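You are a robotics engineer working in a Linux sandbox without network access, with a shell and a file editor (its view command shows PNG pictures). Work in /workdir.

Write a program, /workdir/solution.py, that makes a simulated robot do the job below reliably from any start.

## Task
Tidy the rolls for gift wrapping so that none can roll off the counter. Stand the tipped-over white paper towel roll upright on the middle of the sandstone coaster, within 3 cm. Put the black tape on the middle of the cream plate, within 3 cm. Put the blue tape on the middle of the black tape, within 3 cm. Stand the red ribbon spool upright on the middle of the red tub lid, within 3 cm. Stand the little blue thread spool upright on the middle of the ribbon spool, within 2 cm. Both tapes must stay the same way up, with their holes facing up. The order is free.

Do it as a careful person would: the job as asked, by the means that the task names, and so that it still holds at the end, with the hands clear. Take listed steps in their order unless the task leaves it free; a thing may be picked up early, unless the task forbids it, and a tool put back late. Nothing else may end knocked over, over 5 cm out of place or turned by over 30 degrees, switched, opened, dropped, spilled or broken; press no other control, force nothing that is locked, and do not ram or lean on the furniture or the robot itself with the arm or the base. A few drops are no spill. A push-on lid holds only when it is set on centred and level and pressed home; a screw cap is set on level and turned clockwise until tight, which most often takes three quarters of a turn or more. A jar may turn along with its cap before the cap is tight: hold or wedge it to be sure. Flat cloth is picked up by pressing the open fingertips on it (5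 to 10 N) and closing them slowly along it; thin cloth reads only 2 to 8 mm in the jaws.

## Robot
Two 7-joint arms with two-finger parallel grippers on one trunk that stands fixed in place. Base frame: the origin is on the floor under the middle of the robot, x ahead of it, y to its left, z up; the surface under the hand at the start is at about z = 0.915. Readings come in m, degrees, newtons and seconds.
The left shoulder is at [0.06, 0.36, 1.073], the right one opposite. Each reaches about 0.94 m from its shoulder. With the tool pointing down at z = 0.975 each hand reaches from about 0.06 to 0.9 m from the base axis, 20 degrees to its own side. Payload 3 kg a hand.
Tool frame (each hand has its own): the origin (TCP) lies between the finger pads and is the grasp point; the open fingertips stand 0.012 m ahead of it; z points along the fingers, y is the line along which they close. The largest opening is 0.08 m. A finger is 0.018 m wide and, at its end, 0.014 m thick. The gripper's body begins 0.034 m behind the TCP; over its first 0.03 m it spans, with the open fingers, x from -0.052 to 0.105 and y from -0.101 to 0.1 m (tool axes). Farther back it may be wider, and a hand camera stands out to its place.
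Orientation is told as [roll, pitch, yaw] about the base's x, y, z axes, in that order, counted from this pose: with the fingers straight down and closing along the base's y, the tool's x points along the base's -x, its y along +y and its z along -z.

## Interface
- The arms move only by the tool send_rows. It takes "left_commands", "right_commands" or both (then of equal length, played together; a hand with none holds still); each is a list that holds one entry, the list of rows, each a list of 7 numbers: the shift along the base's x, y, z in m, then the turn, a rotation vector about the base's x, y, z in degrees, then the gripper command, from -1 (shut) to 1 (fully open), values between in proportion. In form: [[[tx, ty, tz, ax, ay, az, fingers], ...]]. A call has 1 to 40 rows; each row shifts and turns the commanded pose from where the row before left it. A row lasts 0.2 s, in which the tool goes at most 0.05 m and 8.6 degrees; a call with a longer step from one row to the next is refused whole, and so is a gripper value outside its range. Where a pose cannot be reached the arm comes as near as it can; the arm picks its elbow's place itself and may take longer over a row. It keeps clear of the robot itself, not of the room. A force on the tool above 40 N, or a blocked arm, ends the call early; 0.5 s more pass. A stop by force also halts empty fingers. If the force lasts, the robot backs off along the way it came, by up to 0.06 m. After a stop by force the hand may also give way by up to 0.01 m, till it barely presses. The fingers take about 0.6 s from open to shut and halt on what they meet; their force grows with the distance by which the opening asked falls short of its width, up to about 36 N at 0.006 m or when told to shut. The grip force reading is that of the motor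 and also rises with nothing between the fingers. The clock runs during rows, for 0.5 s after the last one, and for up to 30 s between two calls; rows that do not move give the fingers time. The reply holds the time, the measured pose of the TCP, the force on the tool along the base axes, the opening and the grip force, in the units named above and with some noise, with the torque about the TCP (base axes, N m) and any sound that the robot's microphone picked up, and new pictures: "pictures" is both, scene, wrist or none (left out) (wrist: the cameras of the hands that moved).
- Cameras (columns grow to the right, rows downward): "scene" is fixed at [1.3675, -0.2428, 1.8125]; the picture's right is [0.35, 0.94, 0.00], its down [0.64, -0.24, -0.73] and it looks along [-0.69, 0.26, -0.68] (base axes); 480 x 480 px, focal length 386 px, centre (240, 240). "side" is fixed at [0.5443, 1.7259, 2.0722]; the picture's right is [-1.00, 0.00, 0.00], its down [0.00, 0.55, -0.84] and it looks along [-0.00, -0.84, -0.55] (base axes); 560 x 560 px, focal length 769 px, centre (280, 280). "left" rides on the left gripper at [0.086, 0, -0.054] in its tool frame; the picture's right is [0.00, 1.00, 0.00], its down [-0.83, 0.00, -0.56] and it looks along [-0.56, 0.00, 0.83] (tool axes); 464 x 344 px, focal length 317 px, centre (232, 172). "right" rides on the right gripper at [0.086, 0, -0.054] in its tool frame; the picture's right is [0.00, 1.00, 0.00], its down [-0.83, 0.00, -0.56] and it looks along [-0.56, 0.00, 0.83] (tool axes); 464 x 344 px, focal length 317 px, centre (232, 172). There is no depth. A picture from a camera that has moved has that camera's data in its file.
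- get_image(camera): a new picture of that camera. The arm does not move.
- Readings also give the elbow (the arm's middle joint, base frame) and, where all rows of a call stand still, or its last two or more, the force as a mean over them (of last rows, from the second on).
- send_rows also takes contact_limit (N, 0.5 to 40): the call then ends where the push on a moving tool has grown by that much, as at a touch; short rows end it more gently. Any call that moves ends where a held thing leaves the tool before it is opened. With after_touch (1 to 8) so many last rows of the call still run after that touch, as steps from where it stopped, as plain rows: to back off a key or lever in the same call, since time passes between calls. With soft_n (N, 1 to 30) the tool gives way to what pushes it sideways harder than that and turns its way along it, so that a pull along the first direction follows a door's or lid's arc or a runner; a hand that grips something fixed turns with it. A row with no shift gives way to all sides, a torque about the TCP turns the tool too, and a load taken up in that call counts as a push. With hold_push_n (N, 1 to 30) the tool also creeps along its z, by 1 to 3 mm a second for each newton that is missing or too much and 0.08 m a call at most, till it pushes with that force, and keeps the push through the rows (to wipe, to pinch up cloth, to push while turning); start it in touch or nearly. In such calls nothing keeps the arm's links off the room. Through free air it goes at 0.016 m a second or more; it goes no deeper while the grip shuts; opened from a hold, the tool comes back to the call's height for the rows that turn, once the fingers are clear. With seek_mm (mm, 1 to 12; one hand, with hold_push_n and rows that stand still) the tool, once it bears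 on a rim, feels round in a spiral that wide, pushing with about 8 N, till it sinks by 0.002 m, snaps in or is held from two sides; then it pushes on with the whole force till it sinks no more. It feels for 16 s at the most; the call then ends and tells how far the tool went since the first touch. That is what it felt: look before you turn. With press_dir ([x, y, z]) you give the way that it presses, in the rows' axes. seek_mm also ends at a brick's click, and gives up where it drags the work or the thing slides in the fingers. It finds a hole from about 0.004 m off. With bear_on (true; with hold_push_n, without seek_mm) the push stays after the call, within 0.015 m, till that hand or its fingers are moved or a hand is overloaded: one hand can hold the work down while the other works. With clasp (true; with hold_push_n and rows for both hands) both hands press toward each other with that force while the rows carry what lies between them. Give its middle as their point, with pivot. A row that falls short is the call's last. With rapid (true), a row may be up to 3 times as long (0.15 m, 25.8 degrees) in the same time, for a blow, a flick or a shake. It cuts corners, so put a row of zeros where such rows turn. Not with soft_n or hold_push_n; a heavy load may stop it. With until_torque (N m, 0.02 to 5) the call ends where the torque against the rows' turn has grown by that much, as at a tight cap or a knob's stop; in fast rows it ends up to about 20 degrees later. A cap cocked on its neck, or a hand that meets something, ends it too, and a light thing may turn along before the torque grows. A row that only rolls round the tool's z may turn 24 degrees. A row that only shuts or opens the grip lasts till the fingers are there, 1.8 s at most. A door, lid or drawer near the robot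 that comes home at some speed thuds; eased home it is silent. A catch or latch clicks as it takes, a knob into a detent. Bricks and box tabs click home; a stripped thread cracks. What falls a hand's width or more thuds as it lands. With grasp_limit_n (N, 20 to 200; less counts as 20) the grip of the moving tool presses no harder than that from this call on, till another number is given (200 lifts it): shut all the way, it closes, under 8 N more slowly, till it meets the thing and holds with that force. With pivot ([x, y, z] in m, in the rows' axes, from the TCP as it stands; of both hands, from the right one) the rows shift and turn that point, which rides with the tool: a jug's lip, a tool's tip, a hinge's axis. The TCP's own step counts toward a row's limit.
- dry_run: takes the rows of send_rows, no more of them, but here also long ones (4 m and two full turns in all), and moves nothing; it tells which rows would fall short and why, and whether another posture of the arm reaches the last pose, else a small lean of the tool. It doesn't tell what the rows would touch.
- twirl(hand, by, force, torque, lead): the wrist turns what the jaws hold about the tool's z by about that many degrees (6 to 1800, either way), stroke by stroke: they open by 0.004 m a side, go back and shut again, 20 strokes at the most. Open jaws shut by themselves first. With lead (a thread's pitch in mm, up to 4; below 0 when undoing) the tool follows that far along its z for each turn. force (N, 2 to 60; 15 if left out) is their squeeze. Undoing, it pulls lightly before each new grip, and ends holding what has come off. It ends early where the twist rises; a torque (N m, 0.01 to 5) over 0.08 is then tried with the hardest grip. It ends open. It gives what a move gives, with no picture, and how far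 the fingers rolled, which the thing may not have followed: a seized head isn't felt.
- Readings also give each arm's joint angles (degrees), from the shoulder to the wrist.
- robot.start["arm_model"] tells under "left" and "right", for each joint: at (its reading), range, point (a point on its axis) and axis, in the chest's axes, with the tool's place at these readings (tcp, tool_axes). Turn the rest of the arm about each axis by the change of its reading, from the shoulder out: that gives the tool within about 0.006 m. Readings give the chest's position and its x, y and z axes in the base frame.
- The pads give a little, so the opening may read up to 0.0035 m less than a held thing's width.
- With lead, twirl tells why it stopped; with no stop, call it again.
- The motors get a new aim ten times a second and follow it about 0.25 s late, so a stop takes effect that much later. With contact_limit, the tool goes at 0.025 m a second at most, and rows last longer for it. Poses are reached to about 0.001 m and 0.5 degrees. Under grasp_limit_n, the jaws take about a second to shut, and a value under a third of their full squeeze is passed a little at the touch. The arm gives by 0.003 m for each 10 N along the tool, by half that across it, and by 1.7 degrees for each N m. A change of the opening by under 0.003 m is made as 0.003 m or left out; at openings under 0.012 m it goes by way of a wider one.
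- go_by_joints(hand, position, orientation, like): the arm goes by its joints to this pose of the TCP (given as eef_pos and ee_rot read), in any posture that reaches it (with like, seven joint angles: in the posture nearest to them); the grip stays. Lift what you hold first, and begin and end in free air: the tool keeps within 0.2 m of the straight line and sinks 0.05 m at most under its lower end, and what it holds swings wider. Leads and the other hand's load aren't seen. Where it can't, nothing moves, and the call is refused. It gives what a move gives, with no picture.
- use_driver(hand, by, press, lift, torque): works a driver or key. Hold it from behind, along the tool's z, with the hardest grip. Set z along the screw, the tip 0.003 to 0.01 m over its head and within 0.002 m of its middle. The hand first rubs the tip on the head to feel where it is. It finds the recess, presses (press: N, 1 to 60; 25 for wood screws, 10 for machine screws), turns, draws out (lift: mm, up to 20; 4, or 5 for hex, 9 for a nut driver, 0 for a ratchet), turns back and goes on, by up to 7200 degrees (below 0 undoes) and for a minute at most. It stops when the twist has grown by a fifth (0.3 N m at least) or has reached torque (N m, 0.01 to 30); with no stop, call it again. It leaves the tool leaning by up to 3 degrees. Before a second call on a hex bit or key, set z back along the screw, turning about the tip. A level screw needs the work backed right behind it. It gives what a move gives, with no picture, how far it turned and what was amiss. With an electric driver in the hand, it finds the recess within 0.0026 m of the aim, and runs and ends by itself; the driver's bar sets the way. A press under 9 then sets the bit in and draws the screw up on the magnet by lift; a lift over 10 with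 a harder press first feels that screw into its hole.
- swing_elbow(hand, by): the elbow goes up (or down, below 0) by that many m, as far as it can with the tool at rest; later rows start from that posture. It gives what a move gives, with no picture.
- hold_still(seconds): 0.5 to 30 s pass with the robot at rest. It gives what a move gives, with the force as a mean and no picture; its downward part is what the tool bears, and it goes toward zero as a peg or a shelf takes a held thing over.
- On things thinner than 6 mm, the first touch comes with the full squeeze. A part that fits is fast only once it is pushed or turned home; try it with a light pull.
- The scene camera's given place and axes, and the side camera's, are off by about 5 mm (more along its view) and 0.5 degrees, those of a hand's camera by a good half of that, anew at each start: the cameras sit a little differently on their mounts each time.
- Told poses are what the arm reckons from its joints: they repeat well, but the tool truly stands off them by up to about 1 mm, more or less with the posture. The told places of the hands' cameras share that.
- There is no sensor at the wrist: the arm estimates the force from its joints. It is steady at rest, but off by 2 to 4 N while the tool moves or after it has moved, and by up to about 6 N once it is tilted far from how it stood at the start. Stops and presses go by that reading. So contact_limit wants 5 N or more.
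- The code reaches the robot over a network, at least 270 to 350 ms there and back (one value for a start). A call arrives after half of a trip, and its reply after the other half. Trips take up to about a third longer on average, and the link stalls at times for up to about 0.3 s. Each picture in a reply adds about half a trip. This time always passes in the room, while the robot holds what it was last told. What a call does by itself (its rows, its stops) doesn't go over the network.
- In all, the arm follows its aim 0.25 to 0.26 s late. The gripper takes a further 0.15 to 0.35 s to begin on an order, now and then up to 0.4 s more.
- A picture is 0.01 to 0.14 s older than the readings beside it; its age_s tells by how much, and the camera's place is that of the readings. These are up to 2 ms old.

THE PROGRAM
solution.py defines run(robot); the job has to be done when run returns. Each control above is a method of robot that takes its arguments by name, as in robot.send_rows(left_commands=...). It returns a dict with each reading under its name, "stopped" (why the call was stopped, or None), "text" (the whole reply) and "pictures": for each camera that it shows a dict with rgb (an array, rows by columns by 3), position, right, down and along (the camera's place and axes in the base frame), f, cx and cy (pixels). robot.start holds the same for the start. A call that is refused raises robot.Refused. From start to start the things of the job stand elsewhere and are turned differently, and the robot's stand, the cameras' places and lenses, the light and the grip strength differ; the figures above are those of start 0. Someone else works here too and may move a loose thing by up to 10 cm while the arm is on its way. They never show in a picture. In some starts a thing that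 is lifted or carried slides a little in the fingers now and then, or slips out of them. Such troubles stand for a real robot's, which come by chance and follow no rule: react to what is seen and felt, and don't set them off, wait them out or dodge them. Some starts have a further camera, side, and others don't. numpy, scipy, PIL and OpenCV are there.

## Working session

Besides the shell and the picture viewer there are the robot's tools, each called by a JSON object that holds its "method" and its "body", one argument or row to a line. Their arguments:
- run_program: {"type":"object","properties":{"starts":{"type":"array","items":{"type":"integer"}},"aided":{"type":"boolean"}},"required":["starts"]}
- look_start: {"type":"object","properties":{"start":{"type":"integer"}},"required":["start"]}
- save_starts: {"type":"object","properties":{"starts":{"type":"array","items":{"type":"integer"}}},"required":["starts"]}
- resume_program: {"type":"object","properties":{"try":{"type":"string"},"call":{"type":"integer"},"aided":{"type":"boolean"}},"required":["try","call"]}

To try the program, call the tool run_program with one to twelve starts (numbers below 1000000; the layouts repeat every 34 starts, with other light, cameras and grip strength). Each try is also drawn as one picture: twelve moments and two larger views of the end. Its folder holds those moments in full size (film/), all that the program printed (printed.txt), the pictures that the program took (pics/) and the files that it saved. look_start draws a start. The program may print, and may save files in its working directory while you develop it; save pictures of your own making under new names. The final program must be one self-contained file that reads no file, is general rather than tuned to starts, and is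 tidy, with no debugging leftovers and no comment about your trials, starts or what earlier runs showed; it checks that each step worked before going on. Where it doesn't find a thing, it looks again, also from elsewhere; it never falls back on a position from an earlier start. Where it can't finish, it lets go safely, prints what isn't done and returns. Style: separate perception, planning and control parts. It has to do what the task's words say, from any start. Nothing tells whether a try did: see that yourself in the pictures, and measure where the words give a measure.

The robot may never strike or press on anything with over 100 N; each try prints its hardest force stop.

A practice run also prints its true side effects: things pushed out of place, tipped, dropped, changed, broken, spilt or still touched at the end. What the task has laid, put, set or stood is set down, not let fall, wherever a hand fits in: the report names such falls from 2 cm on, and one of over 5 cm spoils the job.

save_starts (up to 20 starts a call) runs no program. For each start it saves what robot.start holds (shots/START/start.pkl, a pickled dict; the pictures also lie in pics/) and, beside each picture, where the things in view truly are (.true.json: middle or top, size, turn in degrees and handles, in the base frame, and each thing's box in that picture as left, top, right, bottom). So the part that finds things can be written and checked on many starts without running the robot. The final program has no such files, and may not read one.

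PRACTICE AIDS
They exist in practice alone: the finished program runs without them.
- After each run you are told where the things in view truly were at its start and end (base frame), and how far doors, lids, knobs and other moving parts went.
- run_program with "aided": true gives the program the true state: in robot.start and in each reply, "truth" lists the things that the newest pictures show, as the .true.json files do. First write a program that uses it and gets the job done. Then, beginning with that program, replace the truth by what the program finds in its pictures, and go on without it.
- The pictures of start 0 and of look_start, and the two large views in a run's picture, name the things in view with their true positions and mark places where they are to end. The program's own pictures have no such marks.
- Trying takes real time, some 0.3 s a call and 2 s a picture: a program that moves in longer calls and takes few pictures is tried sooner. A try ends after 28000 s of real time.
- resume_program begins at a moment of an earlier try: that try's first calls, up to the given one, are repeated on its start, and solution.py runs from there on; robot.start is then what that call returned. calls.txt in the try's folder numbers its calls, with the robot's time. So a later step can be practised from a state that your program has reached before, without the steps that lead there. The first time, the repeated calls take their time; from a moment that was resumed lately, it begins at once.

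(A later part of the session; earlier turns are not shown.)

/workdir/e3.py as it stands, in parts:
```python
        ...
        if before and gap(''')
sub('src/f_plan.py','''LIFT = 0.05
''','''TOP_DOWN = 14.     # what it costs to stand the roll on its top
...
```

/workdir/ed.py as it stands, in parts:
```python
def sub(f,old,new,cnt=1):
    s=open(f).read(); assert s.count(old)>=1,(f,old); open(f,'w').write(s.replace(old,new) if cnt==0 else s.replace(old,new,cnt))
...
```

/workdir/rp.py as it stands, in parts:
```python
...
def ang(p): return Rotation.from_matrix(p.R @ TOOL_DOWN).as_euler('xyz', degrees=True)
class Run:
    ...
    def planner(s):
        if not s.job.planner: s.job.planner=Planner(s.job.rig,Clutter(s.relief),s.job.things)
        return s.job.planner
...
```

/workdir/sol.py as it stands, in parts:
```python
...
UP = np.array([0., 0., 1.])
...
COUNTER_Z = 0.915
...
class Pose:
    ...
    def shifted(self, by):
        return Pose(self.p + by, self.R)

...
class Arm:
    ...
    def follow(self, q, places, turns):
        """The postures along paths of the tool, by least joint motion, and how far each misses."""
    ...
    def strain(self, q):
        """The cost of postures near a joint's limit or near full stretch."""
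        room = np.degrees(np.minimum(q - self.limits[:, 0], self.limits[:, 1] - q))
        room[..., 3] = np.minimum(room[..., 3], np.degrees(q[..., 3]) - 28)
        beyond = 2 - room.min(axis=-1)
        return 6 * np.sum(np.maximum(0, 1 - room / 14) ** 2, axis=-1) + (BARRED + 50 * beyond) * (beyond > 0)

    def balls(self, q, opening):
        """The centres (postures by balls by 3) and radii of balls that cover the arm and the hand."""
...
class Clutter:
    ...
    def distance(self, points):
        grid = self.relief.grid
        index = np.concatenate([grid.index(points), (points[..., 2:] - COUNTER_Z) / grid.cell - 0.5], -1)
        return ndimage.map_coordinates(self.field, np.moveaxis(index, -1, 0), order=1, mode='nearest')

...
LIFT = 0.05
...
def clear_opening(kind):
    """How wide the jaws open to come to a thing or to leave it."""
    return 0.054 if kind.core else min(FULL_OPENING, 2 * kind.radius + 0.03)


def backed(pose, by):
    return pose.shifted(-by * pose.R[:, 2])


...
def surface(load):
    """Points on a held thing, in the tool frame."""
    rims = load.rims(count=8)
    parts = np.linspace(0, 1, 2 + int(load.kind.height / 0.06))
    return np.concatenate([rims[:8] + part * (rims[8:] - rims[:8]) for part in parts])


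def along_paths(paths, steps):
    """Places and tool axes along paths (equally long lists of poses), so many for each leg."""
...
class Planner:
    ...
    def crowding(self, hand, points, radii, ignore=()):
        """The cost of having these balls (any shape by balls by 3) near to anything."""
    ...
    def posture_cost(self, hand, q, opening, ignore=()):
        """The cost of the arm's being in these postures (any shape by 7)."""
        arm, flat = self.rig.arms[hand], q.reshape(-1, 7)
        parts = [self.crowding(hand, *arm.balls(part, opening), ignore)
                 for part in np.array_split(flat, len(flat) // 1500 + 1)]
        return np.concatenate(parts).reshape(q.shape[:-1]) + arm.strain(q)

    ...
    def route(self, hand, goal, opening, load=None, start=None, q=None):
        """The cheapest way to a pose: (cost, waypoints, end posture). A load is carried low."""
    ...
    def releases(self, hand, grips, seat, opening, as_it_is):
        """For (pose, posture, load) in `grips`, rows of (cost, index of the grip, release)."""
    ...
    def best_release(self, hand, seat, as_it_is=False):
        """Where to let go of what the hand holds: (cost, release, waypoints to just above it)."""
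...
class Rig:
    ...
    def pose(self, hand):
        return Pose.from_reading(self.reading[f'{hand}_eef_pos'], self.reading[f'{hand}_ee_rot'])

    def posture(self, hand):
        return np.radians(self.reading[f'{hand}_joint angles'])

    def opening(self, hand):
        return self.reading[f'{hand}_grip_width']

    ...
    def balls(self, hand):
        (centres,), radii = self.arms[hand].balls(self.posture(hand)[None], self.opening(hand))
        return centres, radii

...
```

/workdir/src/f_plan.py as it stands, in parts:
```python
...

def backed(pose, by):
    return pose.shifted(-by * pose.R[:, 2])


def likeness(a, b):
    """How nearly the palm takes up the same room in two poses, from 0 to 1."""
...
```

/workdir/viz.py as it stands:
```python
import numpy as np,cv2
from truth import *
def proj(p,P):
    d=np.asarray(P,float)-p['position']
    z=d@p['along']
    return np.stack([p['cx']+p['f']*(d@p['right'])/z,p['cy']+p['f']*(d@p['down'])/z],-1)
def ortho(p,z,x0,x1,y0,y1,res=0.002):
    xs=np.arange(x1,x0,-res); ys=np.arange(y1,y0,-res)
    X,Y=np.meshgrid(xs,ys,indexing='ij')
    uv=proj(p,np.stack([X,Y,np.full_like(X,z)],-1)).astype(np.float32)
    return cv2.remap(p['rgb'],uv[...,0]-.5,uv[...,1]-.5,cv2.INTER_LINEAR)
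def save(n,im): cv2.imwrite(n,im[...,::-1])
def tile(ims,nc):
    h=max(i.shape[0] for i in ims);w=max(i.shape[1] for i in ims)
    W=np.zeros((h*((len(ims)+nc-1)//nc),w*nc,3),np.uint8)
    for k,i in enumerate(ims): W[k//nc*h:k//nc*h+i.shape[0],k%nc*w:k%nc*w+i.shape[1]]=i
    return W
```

```bash
cd /workdir && cat src/e_arm.py src/a_common.py; cut -c1-200 runs/029_start20/log.txt | head -70
```

```text
# ======================================================================================
# Planning: the arm and the room round it
# ======================================================================================

FULL_OPENING = 0.08
CAMERA_PLACE = np.array([0.086, 0., -0.054])
CAMERA_LEAN = 34.

# Balls (x, y, z, radius) in the tool frame that cover the palm, the camera and the last links.
HAND_BALLS = np.array(
    [[0, y, z, 0.031] for y in (-0.075, -0.038, 0, 0.038, 0.075) for z in (-0.064, -0.088)]
    + [[0, y, -0.048, 0.018] for y in (-0.09, 0.09)]
    + [[0, y, -0.135, 0.03] for y in (-0.07, 0.07)]
    + [[0, 0, z, 0.048] for z in (-0.135, -0.175, -0.215, -0.26)]
    + [[0.094, 0, -0.065, 0.025], [0.055, 0, -0.085, 0.022], [-0.038, 0, -0.062, 0.022]])
# Balls (back from the wrist, sideways along its axis, radius) that cover the forearm.
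FOREARM_BALLS = ((0, 0.015, 0.056), (0, -0.075, 0.056), (0.07, -0.085, 0.04), (0.12, -0.075, 0.04),
                 (0.17, -0.045, 0.052), (0.23, 0, 0.063), (0.29, 0, 0.063), (0.34, 0, 0.063))


def finger_balls(opening):
    return np.array([[0, side * (opening / 2 + out), z, radius] for side in (-1, 1)
                     for out, z, radius in ((0.007, 0.002, 0.011), (0.013, -0.022, 0.014))])


class Arm:
    """One arm's kinematics, for many postures at once. Joint angles are in radians."""

    def __init__(self, model, chest, chest_axes):
        self.at, self.limits = np.radians(model['at']), np.radians(model['range'])
        self.points = np.array(model['point']) @ chest_axes + chest
        self.axes = unit(np.array(model['axis']) @ chest_axes)
        self.tcp = np.array(model['tcp']) @ chest_axes + chest
        self.tool = Rotation.from_matrix((np.array(model['tool_axes']) @ chest_axes).T).as_matrix()
        self.shoulder = self.points[1]
        self.mirror = np.sign(self.axes[4] @ (self.points[3] - self.points[4]))
        self.skews = np.array([np.cross(np.eye(3), axis) for axis in self.axes])

    def forward(self, q):
        """The TCP's places, the tool's axes, and a point on and the direction of each joint."""
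        angles = (q - self.at)[..., None, None]
        turns = np.eye(3) + np.sin(angles) * self.skews + (1 - np.cos(angles)) * (self.skews @ self.skews)
        R, shift = np.broadcast_to(np.eye(3), turns[:, 0].shape), 0
        points, axes = np.empty((2, len(q), 7, 3))
        for j in range(7):
            points[:, j], axes[:, j] = R @ self.points[j] + shift, R @ self.axes[j]
            R = R @ turns[:, j]
            shift = points[:, j] - R @ self.points[j]
        return R @ self.tcp + shift, R @ self.tool, points, axes

    def follow(self, q, places, turns):
        """The postures along paths of the tool, by least joint motion, and how far each misses."""
        postures, misses = [], []
        for place, axes_wanted in zip(places.swapaxes(0, 1), turns.swapaxes(0, 1)):
            for attempt in range(3):
                p, R, points, axes = self.forward(q)
                error = np.c_[place - p, 0.15 * np.cross(R, axes_wanted, axis=1).sum(axis=2)]
                if attempt < 2:
                    J = np.concatenate([np.cross(axes, p[:, None] - points), 0.3 * axes], axis=2)
                    pull = np.linalg.solve(J.swapaxes(1, 2) @ J + 1e-4 * np.eye(6), error[..., None])
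                    q = q + np.clip((J @ pull)[..., 0], -0.6, 0.6)
            postures.append(q)
            misses.append(np.linalg.norm(error, axis=1))
        return np.stack(postures, axis=1), np.stack(misses, axis=1)

    def strain(self, q):
        """The cost of postures near a joint's limit or near full stretch."""
        room = np.degrees(np.minimum(q - self.limits[:, 0], self.limits[:, 1] - q))
        room[..., 3] = np.minimum(room[..., 3], np.degrees(q[..., 3]) - 28)
        beyond = 2 - room.min(axis=-1)
        return 6 * np.sum(np.maximum(0, 1 - room / 14) ** 2, axis=-1) + (BARRED + 50 * beyond) * (beyond > 0)

    def balls(self, q, opening):
        """The centres (postures by balls by 3) and radii of balls that cover the arm and the hand."""
        p, R, points, axes = self.forward(q)
        tool = np.r_[finger_balls(opening), HAND_BALLS]
        shoulder, upper, elbow, wrist = (points[:, j] for j in (1, 2, 3, 4))
        arm = [((shoulder + upper) / 2, 0.07), (upper, 0.07)]
        arm += [(elbow + side * axes[:, 3], 0.064) for side in (-0.05, 0.05)]
        arm += [(wrist + self.mirror * (back * axes[:, 4] + side * axes[:, 5]), radius)
                for back, side, radius in FOREARM_BALLS]
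        centres = np.concatenate([p[:, None] + tool[:, :3] @ R.swapaxes(1, 2),
                                  np.stack([centre for centre, _ in arm], axis=1)], axis=1)
        return centres, np.r_[tool[:, 3], [radius for _, radius in arm]]


def distance_from(thing, points):
    """How far the points are from the thing; below zero inside it. The lid includes its tub."""
    centre, radius, half = thing.centre, thing.kind.radius, thing.kind.height / 2
    if thing.kind is LID:
        centre, radius, half = centre - UP * TUB_HEIGHT / 2, 1.2 * radius, half + TUB_HEIGHT / 2
    offsets = points - centre
    along = offsets @ thing.axis
    out = np.sqrt(np.maximum(dot(offsets, offsets) - along ** 2, 0)) - radius
    along = np.abs(along) - half
    return np.hypot(np.maximum(out, 0), np.maximum(along, 0)) + np.minimum(np.maximum(out, along), 0)


class Clutter:
    """Distances from what the relief holds."""

    def __init__(self, relief):
        self.relief, cell = relief, relief.grid.cell
        taken = np.arange(0.5, 42)[None, None] * cell < relief.heights[..., None]
        outside, inside = ndimage.distance_transform_edt(~taken), ndimage.distance_transform_edt(taken)
        self.field = ((outside - inside + taken - 0.5) * cell).astype(np.float32)

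    def distance(self, points):
        grid = self.relief.grid
        index = np.concatenate([grid.index(points), (points[..., 2:] - COUNTER_Z) / grid.cell - 0.5], -1)
        return ndimage.map_coordinates(self.field, np.moveaxis(index, -1, 0), order=1, mode='nearest')

    def height(self, points):
        index = np.moveaxis(self.relief.grid.index(points), -1, 0)
        return ndimage.map_coordinates(self.relief.heights, index, order=0, mode='nearest')


def closeness(gaps, wanted, weight, least):
    """The cost of coming nearer than wanted; nearer than `least` is barred."""
    gaps = gaps.min(axis=-1)
    return weight * np.maximum(0, 1 - gaps / wanted) ** 2 + BARRED * (gaps < least)


def near_arm(points, radii, centres, sizes):
    """The cost of having balls near to those of the other arm."""
    gaps = [(np.sqrt(dot(points - centre, points - centre)) - radii).min(axis=-1) - size
            for centre, size in zip(centres, sizes)]
    return closeness(np.stack(gaps, axis=-1), 0.14, 20, 0.04)
"""Tidy the gift-wrapping rolls: stand the paper towel roll on its coaster, stack the two tapes
on the plate and the two spools on the tub's lid.

The file has four parts: perception (what is where), planning (how to move), control (moving
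the arms and feeling what happens) and the job, which ties them together and checks each step.
Lengths are in metres and places in the robot's base frame.
"""
import collections
import copy
import functools
import itertools
from dataclasses import dataclass, field, replace

import cv2
import numpy as np
from scipy import ndimage, optimize
from scipy.spatial.transform import Rotation

cv2.setNumThreads(1)

HANDS = ('left', 'right')
SIDE = {'left': 1, 'right': -1}
UP = np.array([0., 0., 1.])
TOOL_DOWN = np.diag([-1., 1., -1.])
COUNTER_Z = 0.915
BARRED = 1000.


def other(hand):
    return HANDS[1 - HANDS.index(hand)]


def unit(v):
    return v / (np.linalg.norm(v, axis=-1, keepdims=True) + 1e-12)


def heading(degrees):
    """The level direction at this angle from the base's x."""
    return np.array([np.cos(np.radians(degrees)), np.sin(np.radians(degrees)), 0.])


def bearing(v):
    return float(np.degrees(np.arctan2(v[1], v[0])))


def turn(axis, degrees):
    return Rotation.from_rotvec(np.radians(degrees) * np.asarray(axis, float)).as_matrix()


def across(axis):
    """Two directions at right angles to the axis and to each other."""
    first = unit(np.cross(axis, UP if abs(axis[2]) < 0.9 else [0., 1., 0.]))
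    return first, np.cross(axis, first)


def gap(a, b):
    """The level distance between two points."""
    return float(np.hypot(a[0] - b[0], a[1] - b[1]))


@dataclass(frozen=True, eq=False)
class Pose:
    """The TCP's place and the tool's axes (as columns)."""
    p: np.ndarray
    R: np.ndarray

    @staticmethod
    def from_reading(position, angles):
        R = Rotation.from_euler('xyz', angles, degrees=True).as_matrix() @ TOOL_DOWN
        return Pose(np.array(position, float), R)

    def shifted(self, by):
        return Pose(self.p + by, self.R)

    def at_height(self, z):
        return Pose(np.array([self.p[0], self.p[1], z]), self.R)

    def to_base(self, points):
        return self.p + np.asarray(points) @ self.R.T

    def to_tool(self, points):
        return (np.asarray(points) - self.p) @ self.R

    def step_to(self, other):
        """The shift and the turn (a rotation vector in degrees) that lead to the other pose."""
        return other.p - self.p, Rotation.from_matrix(other.R @ self.R.T).as_rotvec(degrees=True)
   0.0 survey
   1.5   #1 send lr 4 (447 257 1350) (0 0 0) q (5 -23 7 101 3 102 12) F (-1 0 -2) w 80.0/0 
   3.2   #2 send lr 4 (440 210 1400) (0 20 -10) q (9 -1 10 66 4 134 12) F (-1 1 -1) w 80.0/0 
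   7.1   #5 send lr 10 (429 581 1400) (-0 20 0) q (-12 2 -14 64 -11 132 -32) F (-1 -0 -2) w 80.0/0 
  11.0   #8 send lr 10 (581 639 1360) (-0 15 -65) q (-15 16 -10 54 -13 109 -94) F (-1 -0 -2) w 80.0/0 
  15.2   #11 send lr 12 (770 580 1340) (0 38 -145) q (-16 17 1 70 -14 57 -156) F (-1 0 -2) w 80.0/0 
  18.5   #14 send lr 8 (790 278 1351) (-0 38 -172) q (-1 16 12 70 -17 59 -158) F (-0 0 -1) w 80.0/0 
  22.2   #17 send lr 10 (600 420 1360) (0 10 -110) q (-6 0 4 77 -9 99 -115) F (-1 1 -1) w 80.0/0 
  26.3   #20 send lr 12 (561 219 1360) (-0 5 -30) q (5 5 12 68 -2 112 -13) F (-0 -0 1) w 80.0/0 
  30.6   #23 send lr 9 (400 520 1360) (0 10 -0) q (-11 -20 -8 95 -7 114 -21) F (-1 1 -1) w 80.0/0 
  31.7   #24 swin l 0 (400 520 1360) (0 10 -0) q (-11 -20 -8 95 -7 114 -21) F (-1 1 -1) w 80.0/0 
  32.8   #25 swin r 0 (400 -520 1360) (0 10 0) q (-9 -20 -10 95 -7 114 -21) F (0 0 1) w 80.0/0 
  32.8   find plate [le3 ri4 le6 ri7] -> <plate (450 41 924) l0 b0 q1.00 w4.74 err(1 -0 0) t0> 0.1s
  32.8   find coaster [le3 ri4 le6 ri7] -> <coaster (572 -199 918) l0 b0 q0.97 w4.86 err(2 -0 0) t0> 0.1s
  32.8   find tub lid [le3 ri4 le6 ri7] -> <tub lid (827 424 1012) l0 b0 q0.86 w3.22 err(1 -1 -1) t0> 0.3s
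  32.8   find black tape [le3 ri4 le6 ri7] -> <black tape (481 -424 939) l0 b0 q0.73 w2.17 err(1 0 0) t0> 0.2s
  32.8   find blue tape [le3 ri4 le6 ri7] -> <blue tape (668 130 928) l0 b0 q0.96 w4.33 err(0 0 0) t0> 0.2s
  32.8   find ribbon spool [le3 ri4 le6 ri7] -> <ribbon spool (636 397 935) l0 b0 q0.92 w3.76 err(-0 0 0) t0> 2.7s
  32.8   find thread spool [le3 ri4 le6 ri7] -> <thread spool (424 419 931) l0 b0 q0.78 w2.13 err(0 0 0) t0> 9.7s
  32.8   find paper towel roll [le3 ri4 le6 ri7] -> <paper towel roll (870 -478 950) l90 b-14 q0.91 w2.91 err(1 0 -1) t90> 5.5s
  32.8 attempt paper towel roll
  32.8   transfer paper towel roll (572 -199 922) -> <plan 23 right g(870 -478 958)(-0 -12 -14) r(566 -205 1062)(-180 -78 -134)> 30.1s
  32.8   transfer paper towel roll (410 -230 915) -> <plan 47 right g(889 -483 958)(0 12 166) r(412 -222 1075)(180 78 -104)> 26.4s
  32.8   transfer paper towel roll (480 -120 915) -> <plan 27 right g(851 -473 957)(0 6 166) r(475 -115 1035)(-180 84 -44)> 26.2s
  32.8   transfer paper towel roll (510 -300 915) -> <plan 20 right g(851 -473 957)(0 6 166) r(506 -294 1035)(-180 84 -59)> 26.0s
  32.8 pick right paper towel roll 
  67.9   #28 send r 16 (847 -472 1067) (0 -12 -14) q (-5 42 -5 60 3 66 5) F (0 -1 0) w 80.0/0 
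  67.9   track paper towel roll [ri29 sc30 si31] -> <paper towel roll (870 -478 950) l90 b-14 q0.87 w0.78 err(1 0 -1) t90> 0.3s
  71.2   #32 send r 4 (857 -475 1016) (-0 -12 -14) q (-5 46 -5 60 3 62 5) F (-1 1 -1) w 80.0/0 
  71.2   track paper towel roll [ri33 sc34 si35] -> <paper towel roll (870 -478 950) l90 b-14 q0.88 w0.63 err(1 0 -1) t90> 0.3s
  74.2   #36 send r 1 (860 -475 1010) (-0 -12 -14) q (-5 48 -5 60 3 61 5) F (-0 1 -0) w 80.0/0 
  77.8   #37 send r 14 (869 -477 958) (-0 -12 -14) q (-5 52 -5 58 3 58 5) F (1 0 0) w 80.0/0 
  79.7   #38 send r 1 (869 -477 959) (0 -12 -14) q (-5 52 -5 59 3 57 5) F (1 0 1) w 55.0/31 
  81.3   #39 send r 4 (865 -476 1006) (0 -12 -14) q (-5 49 -5 57 3 62 5) F (0 1 -2) w 54.6/30 
  81.3 INJECT turn -14
  81.3 line_up right coaster
  81.3   best_release right -> [10.53 <(565 -205 1061)(-2 -88 48)>] 12.0s
  99.5   #40 send r 27 (565 -204 1112) (0 -88 45) q (-15 -16 22 150 131 59 -143) F (-0 1 -0) w 54.6/29 
  99.5   viewpoint left coaster -> <(502 -101 1281)(19 22 -123)> 0.2s
 104.6   #41 send l 20 (502 -101 1283) (19 22 -123) q (26 9 31 83 -32 81 -67) F (-1 1 -0) w 80.0/0 
 104.6   has_turned right (572 -199 922) -> [ <paper towel roll (570 -200 1112) l14 b45 q1.00 w0.00 err(-0 -1 2) t14>] 0.9s
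 111.8   #46 send l 20 (400 522 1361) (-0 10 0) q (-10 -20 -9 94 -7 115 -21) F (-1 -0 -0) w 80.0/0 
 112.9   #47 swin l 0 (400 522 1360) (0 10 -0) q (-10 -20 -9 94 -7 114 -21) F (0 0 0) w 80.0/0 
 112.9   best_release right -> [1004.95 <(567 -204 1061)(-180 -78 -135)>] 3.1s
 112.9 SETBACK in line_up the coaster cannot be reached with this grasp
 117.1   #48 send r 1 (565 -204 1112) (1 -88 45) q (-15 -16 22 150 131 59 -143) F (0 2 -1) w 54.6/30 
 117.1 put_aside right
 117.1   best_release right -> [1008.73 <(408 -237 1054)(-180 -78 -105)>] 3.2s
 117.1   best_release right -> [2000.00 None] 5.5s
 117.1   best_release right -> [1010.14 <(476 -126 1054)(-180 -78 -120)>] 3.4s
 117.1 SETBACK in put_aside there is no room for the paper towel roll
 130.2   #49 send r 1 (565 -204 1112) (1 -88 45) q (-15 -16 22 150 131 59 -143) F (0 2 -1) w 54.6/30 
 130.2 lower_anywhere right
 133.7   #50 send r 20 (565 -204 1066) (179 -83 -134) q (-16 -6 20 152 137 73 -156) F (-0 1 0) w 54.6/29 stopped in row 14 (right hand): the force on the tool changed by as mu
 133.7 let_go right <paper towel roll (570 -200 1067) l5 b44 q1.00 w0.00 err(-1 -1 2) t5>
 135.1   #51 send r 1 (565 -204 1066) (179 -83 -134) q (-16 -6 20 152 137 73 -156) F (-0 1 0) w 79.6/0 
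 136.1   #52 send r 1 (556 -214 1064) (179 -83 -134) q (-16 -8 19 154 136 74 -156) F (-1 2 -0) w 79.6/0 
 137.7   #53 send r 4 (523 -246 1059) (179 -83 -134) q (-19 -12 16 160 131 78 -154) F (1 2 -0) w 79.6/0 
 139.1   #54 send r 3 (482 -290 1052) (180 -83 -134) q (-23 -17 10 167 122 84 -153) F (0 1 -1) w 79.6/0 
 139.1 attempt paper towel roll
 139.1 find_again paper towel roll
 139.1   viewpoint right paper towel roll -> <(580 -287 1285)(-23 19 170)> 0.2s
 144.7   #55 send r 22 (579 -287 1284) (-23 19 170) q (-32 -22 28 115 34 67 -187) F (-1 0 -0) w 79.6/0 
 144.7   viewpoint right paper towel roll -> <(585 -23 1303)(35 9 -153)> 0.2s
 148.4   #57 send r 10 (584 -23 1304) (34 9 -153) q (-1 24 65 70 -57 107 -155) F (0 -0 -1) w 79.6/0 
 148.4   find paper towel roll [ri56 ri58] -> <paper towel roll (565 -204 1062) l0 b0 q0.99 w1.29 err(0 0 0) t0> 0.5s
 148.4   look_closely paper towel roll [ri56 ri58] -> None 0.2s
 156.5   #59 send r 30 (401 -520 1360) (0 10 -0) q (-53 -21 22 94 3 114 -32) F (-1 1 1) w 79.6/0 
 157.6   #60 swin r 0 (401 -520 1360) (0 10 0) q (-53 -21 22 94 3 114 -32) F (0 0 1) w 79.6/0 
 157.6   transfer paper towel roll (572 -199 922) -> <plan 3 right g(565 -204 1180)(0 0 70) r(572 -199 1180)(0 0 70)> 0.9s
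```

```bash
cd /workdir && cat > t_bar.py <<'EOF'
from rp import *
for st in (20,17):
    r=Run('029',st); P=r.planner()
    es=[e for e in r.states if e[2]=='best_release']
    for e in es[:2]:
        a,kw=r.load(e); hand,seat=a[:2]
        rig=r.job.rig
        c,rel,way=P.best_release(*a)
        print(st,e[0],c, np.degrees(rig.posture(hand)), np.degrees(rig.arms[hand].limits).T)
        if c<1000: continue
        load=rig.loads[hand]; start=rig.pose(hand); q=rig.posture(hand)
        path=[start]+way
        places,turns=along_paths([[start]+path],(1,3,9,9,3))
        post,miss=rig.arms[hand].follow(q[None],places,turns)
        print('miss',miss[0]*1000)
        print('strain',rig.arms[hand].strain(post)[0])
        print('post',P.posture_cost(hand,post,rig.opening(hand),(load.kind,))[0])
        pts=places[:,:,None]+surface(load)@turns.swapaxes(2,3)
        print('load',P.crowding(hand,pts,0.003,(load.kind,))[0])
        print(np.degrees(post[0,::4]))
EOF
python t_bar.py
```

```text
20 39 10.532336815021669 [-5.1 48.9 -5.  57.4  2.9 61.9  5. ] [[-164.  -99. -164.    6. -164.  -33. -209.]
 [ 164.   99.  164.  174.  164.  179.  119.]]
20 47 1004.9535625507242 [ -14.9  -16.5   21.6  149.9  131.3   58.6 -143. ] [[-164.  -99. -164.    6. -164.  -33. -209.]
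 [ 164.   99.  164.  174.  164.  179.  119.]]
miss [0.    0.001 0.001 0.001 0.    0.    0.    0.    0.    0.    0.    0.    0.    0.    0.    0.    0.    0.    0.    0.    0.    0.    0.001 0.001 0.001]
strain [0. 0. 0. 0. 0. 0. 0. 0. 0. 0. 0. 0. 0. 0. 0. 0. 0. 0. 0. 0. 0. 0. 0. 0. 0.]
post [0. 0. 0. 0. 0. 0. 0. 0. 0. 0. 0. 0. 0. 0. 0. 0. 0. 0. 0. 0. 0. 0. 0. 0. 0.]
load [1.715 1.715 1.311 0.39  0.295 0.213 0.145 0.121 0.112 0.103 0.095 0.086 0.077 0.069 0.061 0.053 0.045 0.038 0.031 0.025 0.019 0.014 0.014 0.014 0.014]
[[ -14.895  -16.507   21.587  149.908  131.338   58.647 -142.977]
 [ -14.366  -20.806   21.082  148.596  129.544   56.668 -137.518]
 [ -14.404  -19.944   20.595  149.323  132.028   59.995 -140.14 ]
 [ -14.425  -18.938   20.134  150.005  134.272   63.466 -142.583]
 [ -14.432  -17.781   19.707  150.626  136.294   67.065 -144.863]
 [ -14.427  -16.472   19.318  151.17   138.107   70.777 -146.996]
 [ -15.023  -10.437   19.34   152.32   138.821   75.688 -152.967]]
17 39 35.93744424266173 [  -5.3   56.3    3.5   44.1   -5.7   67.9 -167.9] [[-164.  -99. -164.    6. -164.  -33. -209.]
 [ 164.   99.  164.  174.  164.  179.  119.]]
17 47 1003.4641892584013 [  19.9  -10.3    4.9  151.6 -108.8   79.4  -35.9] [[-164.  -99. -164.    6. -164.  -33. -209.]
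 [ 164.   99.  164.  174.  164.  179.  119.]]
miss [0.    0.    0.    0.001 0.    0.    0.    0.    0.    0.    0.    0.    0.    0.    0.    0.    0.    0.    0.    0.    0.    0.    0.001 0.001 0.001]
strain [0. 0. 0. 0. 0. 0. 0. 0. 0. 0. 0. 0. 0. 0. 0. 0. 0. 0. 0. 0. 0. 0. 0. 0. 0.]
post [0. 0. 0. 0. 0. 0. 0. 0. 0. 0. 0. 0. 0. 0. 0. 0. 0. 0. 0. 0. 0. 0. 0. 0. 0.]
load [0. 0. 0. 0. 0. 0. 0. 0. 0. 0. 0. 0. 0. 0. 0. 0. 0. 0. 0. 0. 0. 0. 0. 0. 0.]
[[  19.951  -10.287    4.947  151.632 -108.777   79.385  -35.88 ]
 [  19.803  -15.359    4.622  151.06  -108.278   77.447  -41.037]
 [  19.738  -14.424    5.184  151.36  -109.582   79.856  -39.606]
 [  19.672  -13.424    5.711  151.63  -110.825   82.329  -38.236]
 [  19.605  -12.359    6.199  151.867 -112.013   84.864  -36.925]
 [  19.536  -11.23     6.646  152.069 -113.151   87.456  -35.672]
 [  19.73    -4.765    7.242  152.197 -113.19    91.505  -30.071]]
```

```bash
cd /workdir && cat > t_bar.py <<'EOF'
from rp import *
for st in (20,17):
    r=Run('029',st); P=r.planner()
    es=[e for e in r.states if e[2]=='best_release']
    for e in es[1:2]:
        a,kw=r.load(e); hand,seat=a[:2]
        rig=r.job.rig
        load=rig.loads[hand]; start=rig.pose(hand); q=rig.posture(hand)
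        opts=P.releases(hand,[(start,q,load)],seat,clear_opening(load.kind),False)
        for c,_,rel in sorted(opts,key=lambda o:o[0])[:7]:
            print(st,round(c,1),ang(rel),rel.p,round(P.route(hand,rel.shifted(UP*LIFT),rig.opening(hand),load)[0],1))
        c,_,rel=sorted(opts,key=lambda o:o[0])[0]
        path=[start,rel.shifted(UP*LIFT),rel,backed(rel,0.08)]
        post,miss=rig.arms[hand].follow(q[None],*along_paths([path],(8,1,2)))
        print(np.degrees(post[0,-4:]),miss[0,-4:])
        print(rig.arms[hand].strain(post)[0], P.posture_cost(hand,post,0.08,(load.kind,))[0])
        cs,rad=rig.arms[hand].balls(post[0,-4:],0.08)
        print((cs[...,2]-COUNTER_Z-rad).min(axis=1),(cs[...,2]-COUNTER_Z-rad).argmin(axis=1),len(rad),(P.clutter.distance(cs)-rad).min(axis=1))
EOF
python t_bar.py
```

```text
20 1003.1 [-179.648  -77.9   -134.55 ] [ 0.567 -0.204  1.061] 1.8
20 1007.5 [-179.648  -77.9   -149.55 ] [ 0.566 -0.202  1.061] 6.1
20 2012.3 [-179.648  -77.9   -119.55 ] [ 0.568 -0.205  1.061] 1.9
20 2026.4 [-179.648  -77.9    -29.55 ] [ 0.577 -0.203  1.061] 1210.3
20 2026.6 [-179.648  -77.9      0.45 ] [ 0.578 -0.199  1.061] 3060.1
20 2026.7 [-179.648  -77.9    -14.55 ] [ 0.578 -0.201  1.061] 1225.0
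20 2026.7 [-179.648  -77.9     15.45 ] [ 0.578 -0.197  1.061] 4082.9
[[ -15.365  -10.461   19.681  152.327  138.847   75.729 -152.927]
 [ -16.243   -2.141   19.607  152.489  138.185   80.451 -159.863]
 [ -18.655   -4.837   17.131  157.67   134.133   84.419 -159.575]
 [ -21.549   -6.931   14.17   162.196  128.943   88.229 -159.652]] [0. 0. 0. 0.]
[0.    0.    0.    0.    0.    0.    0.    0.    0.    0.    0.148] [   0.       0.       0.       0.       0.       0.       0.       0.       2.218    1.559 1002.781]
[ 0.065  0.015  0.007 -0.001] [22 22 22 22] 37 [0.068 0.068 0.086 0.084]
17 1001.9 [-178.835   75.898  -42.734] [ 0.545 -0.329  1.042] 1.5
17 1003.4 [-178.835   75.898  -27.734] [ 0.543 -0.331  1.042] 1.6
17 1003.7 [-178.835   75.898  -57.734] [ 0.547 -0.328  1.042] 1.6
17 2001.2 [-178.835   75.898 -147.734] [ 0.561 -0.331  1.042] 1218.4
17 2018.3 [-178.835   75.898  -72.734] [ 0.549 -0.326  1.042] 1.7
17 2020.7 [-178.835   75.898  -87.734] [ 0.552 -0.326  1.042] 1.8
17 2026.5 [-178.835   75.898 -162.734] [ 0.562 -0.333  1.042] 105.2
[[  20.202   -4.761    6.772  152.199 -113.208   91.538  -30.083]
 [  20.472    3.808    7.22   151.223 -112.667   95.638  -23.629]
 [  23.705    4.322   10.459  152.799 -106.755   99.084  -22.607]
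 [  27.066    5.542   13.824  153.468 -100.533  102.462  -21.43 ]] [0. 0. 0. 0.]
[0. 0. 0. 0. 0. 0. 0. 0. 0. 0. 0.] [   0.       0.       0.       0.       0.       0.       0.       0.       0.       0.24  1001.694]
[ 0.066  0.016  0.006 -0.004] [21 21 21 21] 37 [0.115 0.108 0.146 0.15 ]
```

```bash
cd /workdir && cp -r src src_029 && python - <<'EOF'
from ed import *
sub('src/f_plan.py','''def backed(pose, by):
    return pose.shifted(-by * pose.R[:, 2])
''','''def backed(pose, by):
    """Drawn back along the fingers, but never downward."""
    x, y, z = -by * pose.R[:, 2]
    return pose.shifted([x, y, max(z, 0.)])
''')
EOF
sh build.sh final && python t_bar.py | head -12; awk 'length>110' solution.py; cat src/d_sight.py
```

```text
20 2.6 [-179.648  -77.9   -134.55 ] [ 0.567 -0.204  1.061] 1.8
20 8.0 [-179.648  -77.9   -149.55 ] [ 0.566 -0.202  1.061] 6.1
20 1007.3 [-179.648  -77.9   -119.55 ] [ 0.568 -0.205  1.061] 1.9
20 1008.3 [-179.648  -77.9   -104.55 ] [ 0.57  -0.206  1.061] 1.9
20 1112.2 [-179.648  -77.9    -89.55 ] [ 0.571 -0.206  1.061] 113.1
20 1124.1 [-179.648  -77.9    -44.55 ] [ 0.576 -0.204  1.061] 95.1
20 1155.5 [-179.648  -77.9    -59.55 ] [ 0.575 -0.205  1.061] 1160.4
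[[ -15.365  -10.461   19.681  152.327  138.847   75.729 -152.927]
 [ -16.243   -2.141   19.607  152.489  138.185   80.451 -159.863]
 [ -18.523   -6.471   17.225  157.799  134.387   83.667 -158.296]
 [ -21.185  -10.509   14.32   162.572  129.557   86.755 -156.844]] [0. 0. 0. 0.]
[0.    0.    0.    0.    0.    0.    0.    0.    0.    0.    0.202] [0.    0.    0.    0.    0.    0.    0.    0.    2.218 0.358 0.202]


# ======================================================================================
# Perception: taking pictures and keeping track of the things
# ======================================================================================

GOOD_FIT = 0.45         # the quality that a thing needs to count as found
FAIR_FIT = 0.3          # and to count as still being where it was
ENOUGH_WEIGHT = 0.22    # the weight of evidence that it needs to count as found
SURE_WEIGHT = 0.35      # and to correct its place by a little
BASES = (PLATE, COASTER, LID, BLACK_TAPE, BLUE_TAPE, RIBBON)
MOVABLE = (BLACK_TAPE, BLUE_TAPE, RIBBON, THREAD, ROLL)
# A finger from the side: (outward from its pad, along the tool).
FINGER_OUTLINE = ((-0.002, 0.014), (0.017, 0.014), (-0.002, -0.008), (0.005, -0.034),
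                  (0.03, -0.034), (0.03, -0.018))


class Cameras:
    """Takes shots that are corrected for each camera's mount and colour cast."""

    def __init__(self, rig):
        self.rig = rig
        self.fixed = [name for name in rig.reading['pictures'] if name not in HANDS]
        self.names = [*HANDS, *self.fixed]
        self.mounts, self.counter = {}, {}

    def raw(self, camera):
        """A new shot in which the robot's own arms and fingers are marked as in the way."""
        shot = Shot(camera, self.rig.robot.get_image(camera=camera)['pictures'][camera])
        for hand in HANDS:
            if hand != camera:
                shot.hide_balls(*self.rig.balls(hand))
                continue
            pad = self.rig.opening(hand) / 2
            finger = np.array([[x, pad + y, z] for x in (-0.012, 0.012) for y, z in FINGER_OUTLINE])
            for side in (-1, 1):
                shot.hide(self.rig.pose(hand).to_base(finger * [1, side, 1]))
        return shot

    def corrected(self, shot):
        shot = shot.remounted(self.mounts[shot.camera])
        shot.colours = sort_colours(shot, self.counter[shot.camera])
        return shot

    def take_one(self, camera):
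        return self.corrected(self.raw(camera))

    def take(self, cameras):
        return [self.take_one(camera) for camera in cameras]

    def calibrated(self, shots):
        """Learn the mounts and colour casts from these raw shots, and return them corrected."""
        self.mounts = calibrate(shots)
        for camera in self.mounts:
            mine = [shot for shot in shots if shot.camera == camera]
            colours = [colour for colour in map(counter_colour, mine) if colour is not None]
            self.counter[camera] = np.median(colours or [mine[0].rgb.mean(axis=(0, 1))], axis=0)
        return [self.corrected(shot) for shot in shots]


def rests_on(thing, base):
    return (thing.kind in MOVABLE and thing.kind is not base.kind and thing.centre[2] > base.centre[2]
            and gap(thing.centre, base.centre) < base.kind.radius
            and abs(thing.centre[2] - thing.half_height - base.seat[2]) < 0.012)


def toward_top(roll, before):
    """The lying roll with its axis toward its top.

    Its ends look alike, so the one farther from its last foot, or from the robot, counts as that.
    """
    foot = before.centre - before.axis * ROLL.height / 2 if before else np.zeros(3)
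    return replace(roll, axis=roll.axis * np.copysign(1, roll.axis @ (roll.centre - foot)))


class Scene:
    """Where the things that are not in a hand were last seen, and which of them are in doubt."""

    def __init__(self, rig):
        self.rig, self.things, self.lost = rig, {}, set()

    def pile_on(self, base):
        """The things that rest on this one, or on those."""
        first = [thing for thing in self.things.values() if rests_on(thing, base)]
        return first + [thing for lower in first for thing in self.pile_on(lower)]

    def base_of(self, thing):
        return next((base for base in self.things.values() if rests_on(thing, base)), None)

    def note(self, thing):
        """Keep a sighting. What stood on the thing has moved with it; what was under it may have."""
        before = self.things.get(thing.kind)
        if thing.kind is ROLL and thing.lean > 55:
            thing = toward_top(thing, before)
        if before and gap(before.centre, thing.centre) > 0.015:
            for upper in self.pile_on(before):
                self.things[upper.kind] = replace(upper, centre=upper.centre + thing.centre - before.centre)
            if self.base_of(before):
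                self.lost.add(self.base_of(before).kind)
        self.things[thing.kind] = thing
        self.lost.discard(thing.kind)
        return thing

    def clear_view(self, shots, kind):
        """The shots without what is held, and without the things that stand on this one."""
        bodies = [held.rims(0.004) for held in map(self.rig.held, HANDS) if held]
        if kind in self.things:
            bodies += [thing.rims(0.002) for thing in self.pile_on(self.things[kind])]
        return [shot.without(bodies) for shot in shots]

    def ground(self, thing):
        base = self.base_of(thing)
        return base.kind.colour if base else None

    def candidates(self, kind, shots, middle, extent):
        """The best fit on the counter and on each thing there, both standing and lying."""
        if kind not in MOVABLE:
            return [search(kind, shots, COUNTER_Z + TUB_HEIGHT * (kind is LID), middle, extent)]
        above = [thing.kind for thing in self.pile_on(self.things[kind])] if kind in self.things else []
        bases = [base for base in self.things.values()
                 if base.kind in BASES and base.kind not in above + [kind] and base.lean < 20
                 and np.all(np.abs(base.centre - middle)[:2] < np.add(extent, base.kind.radius))]
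        solid = [base for base in bases if base.kind.core < kind.radius]
        fits = []
        for lying in (False,) if kind.core else (False, True):
            fit = search(kind, shots, COUNTER_Z, middle, extent, lying)
            if fit and all(gap(fit.centre, base.centre) > base.kind.radius - 0.01 for base in solid):
                fits.append(fit)
            for base in bases:
                fit = search(kind, shots, base.seat[2], base.centre, base.kind.radius,
                             lying, base.kind.colour)
                if fit and rests_on(fit, base):
                    fits.append(fit)
        return fits

    def find(self, kind, shots, middle, extent):
        """Search a region for a thing in any posture. Returns it, or None."""
        shots = self.clear_view(shots, kind)
        fits = [fit for fit in self.candidates(kind, shots, np.r_[middle[:2], 0], extent)
                if fit and fit.quality > GOOD_FIT and fit.weight > ENOUGH_WEIGHT]
        if not fits:
            self.lost.add(kind)
            return None
        return self.note(weightiest(fits))

    def nearby(self, known, shots):
        """The best fit close to where a thing was. Too little tells a lying roll's place along its axis."""
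        ground, lying = self.ground(known), known.lean > 55
        shifts = [unit(np.cross(known.axis, UP))] if lying and known.kind is ROLL else np.eye(3)[:2]
        refined = refine(known, shots, shifts, [UP] * lying, 0.005, ground)
        return weightiest([refined, judged(known, shots, ground)])

    def confirm(self, kind, shots):
        """Check that a thing stands as it was left. It is in doubt if another fit is clearly better."""
        shots = self.clear_view(shots, kind)
        near = self.nearby(self.things[kind], shots)
        rivals = filter(None, self.candidates(kind, shots, near.centre, 0.05))
        if near.quality > FAIR_FIT and all(rival.weight < 1.3 * near.weight + 0.05 for rival in rivals):
            self.note(near)
        else:
            self.lost.add(kind)

    def track(self, kind, shots):
        """Look for a thing where it was, or slid from there. Returns it, or None."""
        known, shots = self.things[kind], self.clear_view(shots, kind)
        near, level = self.nearby(known, shots), known.centre[2] - known.half_height
        slid = search(kind, shots, level, known.centre, 0.13, known.lean > 55, self.ground(known))
        if (slid and slid.quality > GOOD_FIT and slid.weight > 1.25 * near.weight + 0.03
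                and (slid.weight > SURE_WEIGHT or gap(slid.centre, known.centre) > 0.025)):
            return self.note(slid)
        if near.quality > FAIR_FIT:
            return self.note(near if near.weight > SURE_WEIGHT else known)
        self.lost.add(kind)
        return None

    def look_closely(self, kind, shots):
        """Fit a thing's height and lean too, in case it has come to rest aslant on something."""
        known, shots = self.things[kind], self.clear_view(shots, kind)
        ground = self.ground(known)
        known = judged(known, shots, ground)
        guesses = [known, propped(known, shots)] if kind is ROLL else [known]
        free = weightiest([refine(guess, shots, np.eye(3), across(guess.axis), 0.01, ground)
                           for guess in guesses])
        if free.weight > 1.2 * known.weight + 0.05:
            self.things[kind] = free


def edge_along(shot, middles, directions, inward):
    """How clearly a shot shows lines of the roll's length as edges of something plain that lies inward."""
    normals = np.cross(directions, middles - shot.origin)
    normals = unit((normals * dot(normals, inward)[:, None]) @ shot.axes[:2].T)[:, None]
    points = middles[:, None] + np.linspace(-0.47, 0.47, 48)[:, None] * ROLL.height * directions[:, None]
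    pixels = np.clip(shot.project(points), -99, 9999)
    image = np.dstack([np.sqrt(cv2.GaussianBlur(shot.rgb.astype(np.float32), (0, 0), 0.7)), shot.usable])
    outside, rim, inside = (cv2.remap(image, (pixels + by * normals).astype(np.float32), None,
                                      cv2.INTER_LINEAR) for by in (-1.5, 1.5, 4.5))
    lengths = np.minimum(np.linalg.norm(np.gradient(pixels, axis=1), axis=2), 9)
    lengths *= outside[..., 3] * inside[..., 3] == 1
    edge, grain = (np.tanh(np.linalg.norm(rim - beside, axis=2) / 2) for beside in (outside, inside))
    return np.sum((edge - grain) * lengths, axis=1) / (lengths.sum(axis=1) + 40)


def seen_in_jaws(shots, pose, roll, opening):
    """The held roll, turned about the pads as its flanks show it; unchanged if they hardly show."""
    deeper = np.cross(roll.axis, [0, 1, 0])
    tilts, depths = np.meshgrid(np.arange(-45, 45.1, 0.5), np.arange(-0.02, 0.021, 0.001), indexing='ij')
    turns = Rotation.from_rotvec(tilts.reshape(-1, 1) * [0, 1, 0], degrees=True)
    centres, axes = turns.apply(roll.centre + depths.reshape(-1, 1) * deeper), turns.apply(roll.axis)
    middles, directions = pose.to_base(centres), axes @ pose.R.T
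    # The jaws squeeze it into an oval, which has these two half axes.
    long, short = np.cross(directions, pose.R[:, 1]) * ROLL.radius, pose.R[:, 1] * (opening / 2 + 0.001)
    scores = -0.008 * np.abs(tilts)
    for shot, side in itertools.product(shots, (-1, 1)):
        x, y = (dot(shot.origin - middles, half) / dot(half, half) for half in (long, short))
        angles = np.arctan2(y, x) + side * np.arccos(np.minimum(1 / np.hypot(x, y), 1))
        flanks = np.cos(angles)[:, None] * long + np.sin(angles)[:, None] * short
        clear = edge_along(shot, middles + flanks, directions, -flanks).reshape(tilts.shape)
        scores += ndimage.maximum_filter1d(clear, 3, axis=1) + 0.2 * clear
    best = np.argmax(scores)
    return Thing(ROLL, centres[best], axes[best]) if scores.flat[best] > 0.7 else roll
```

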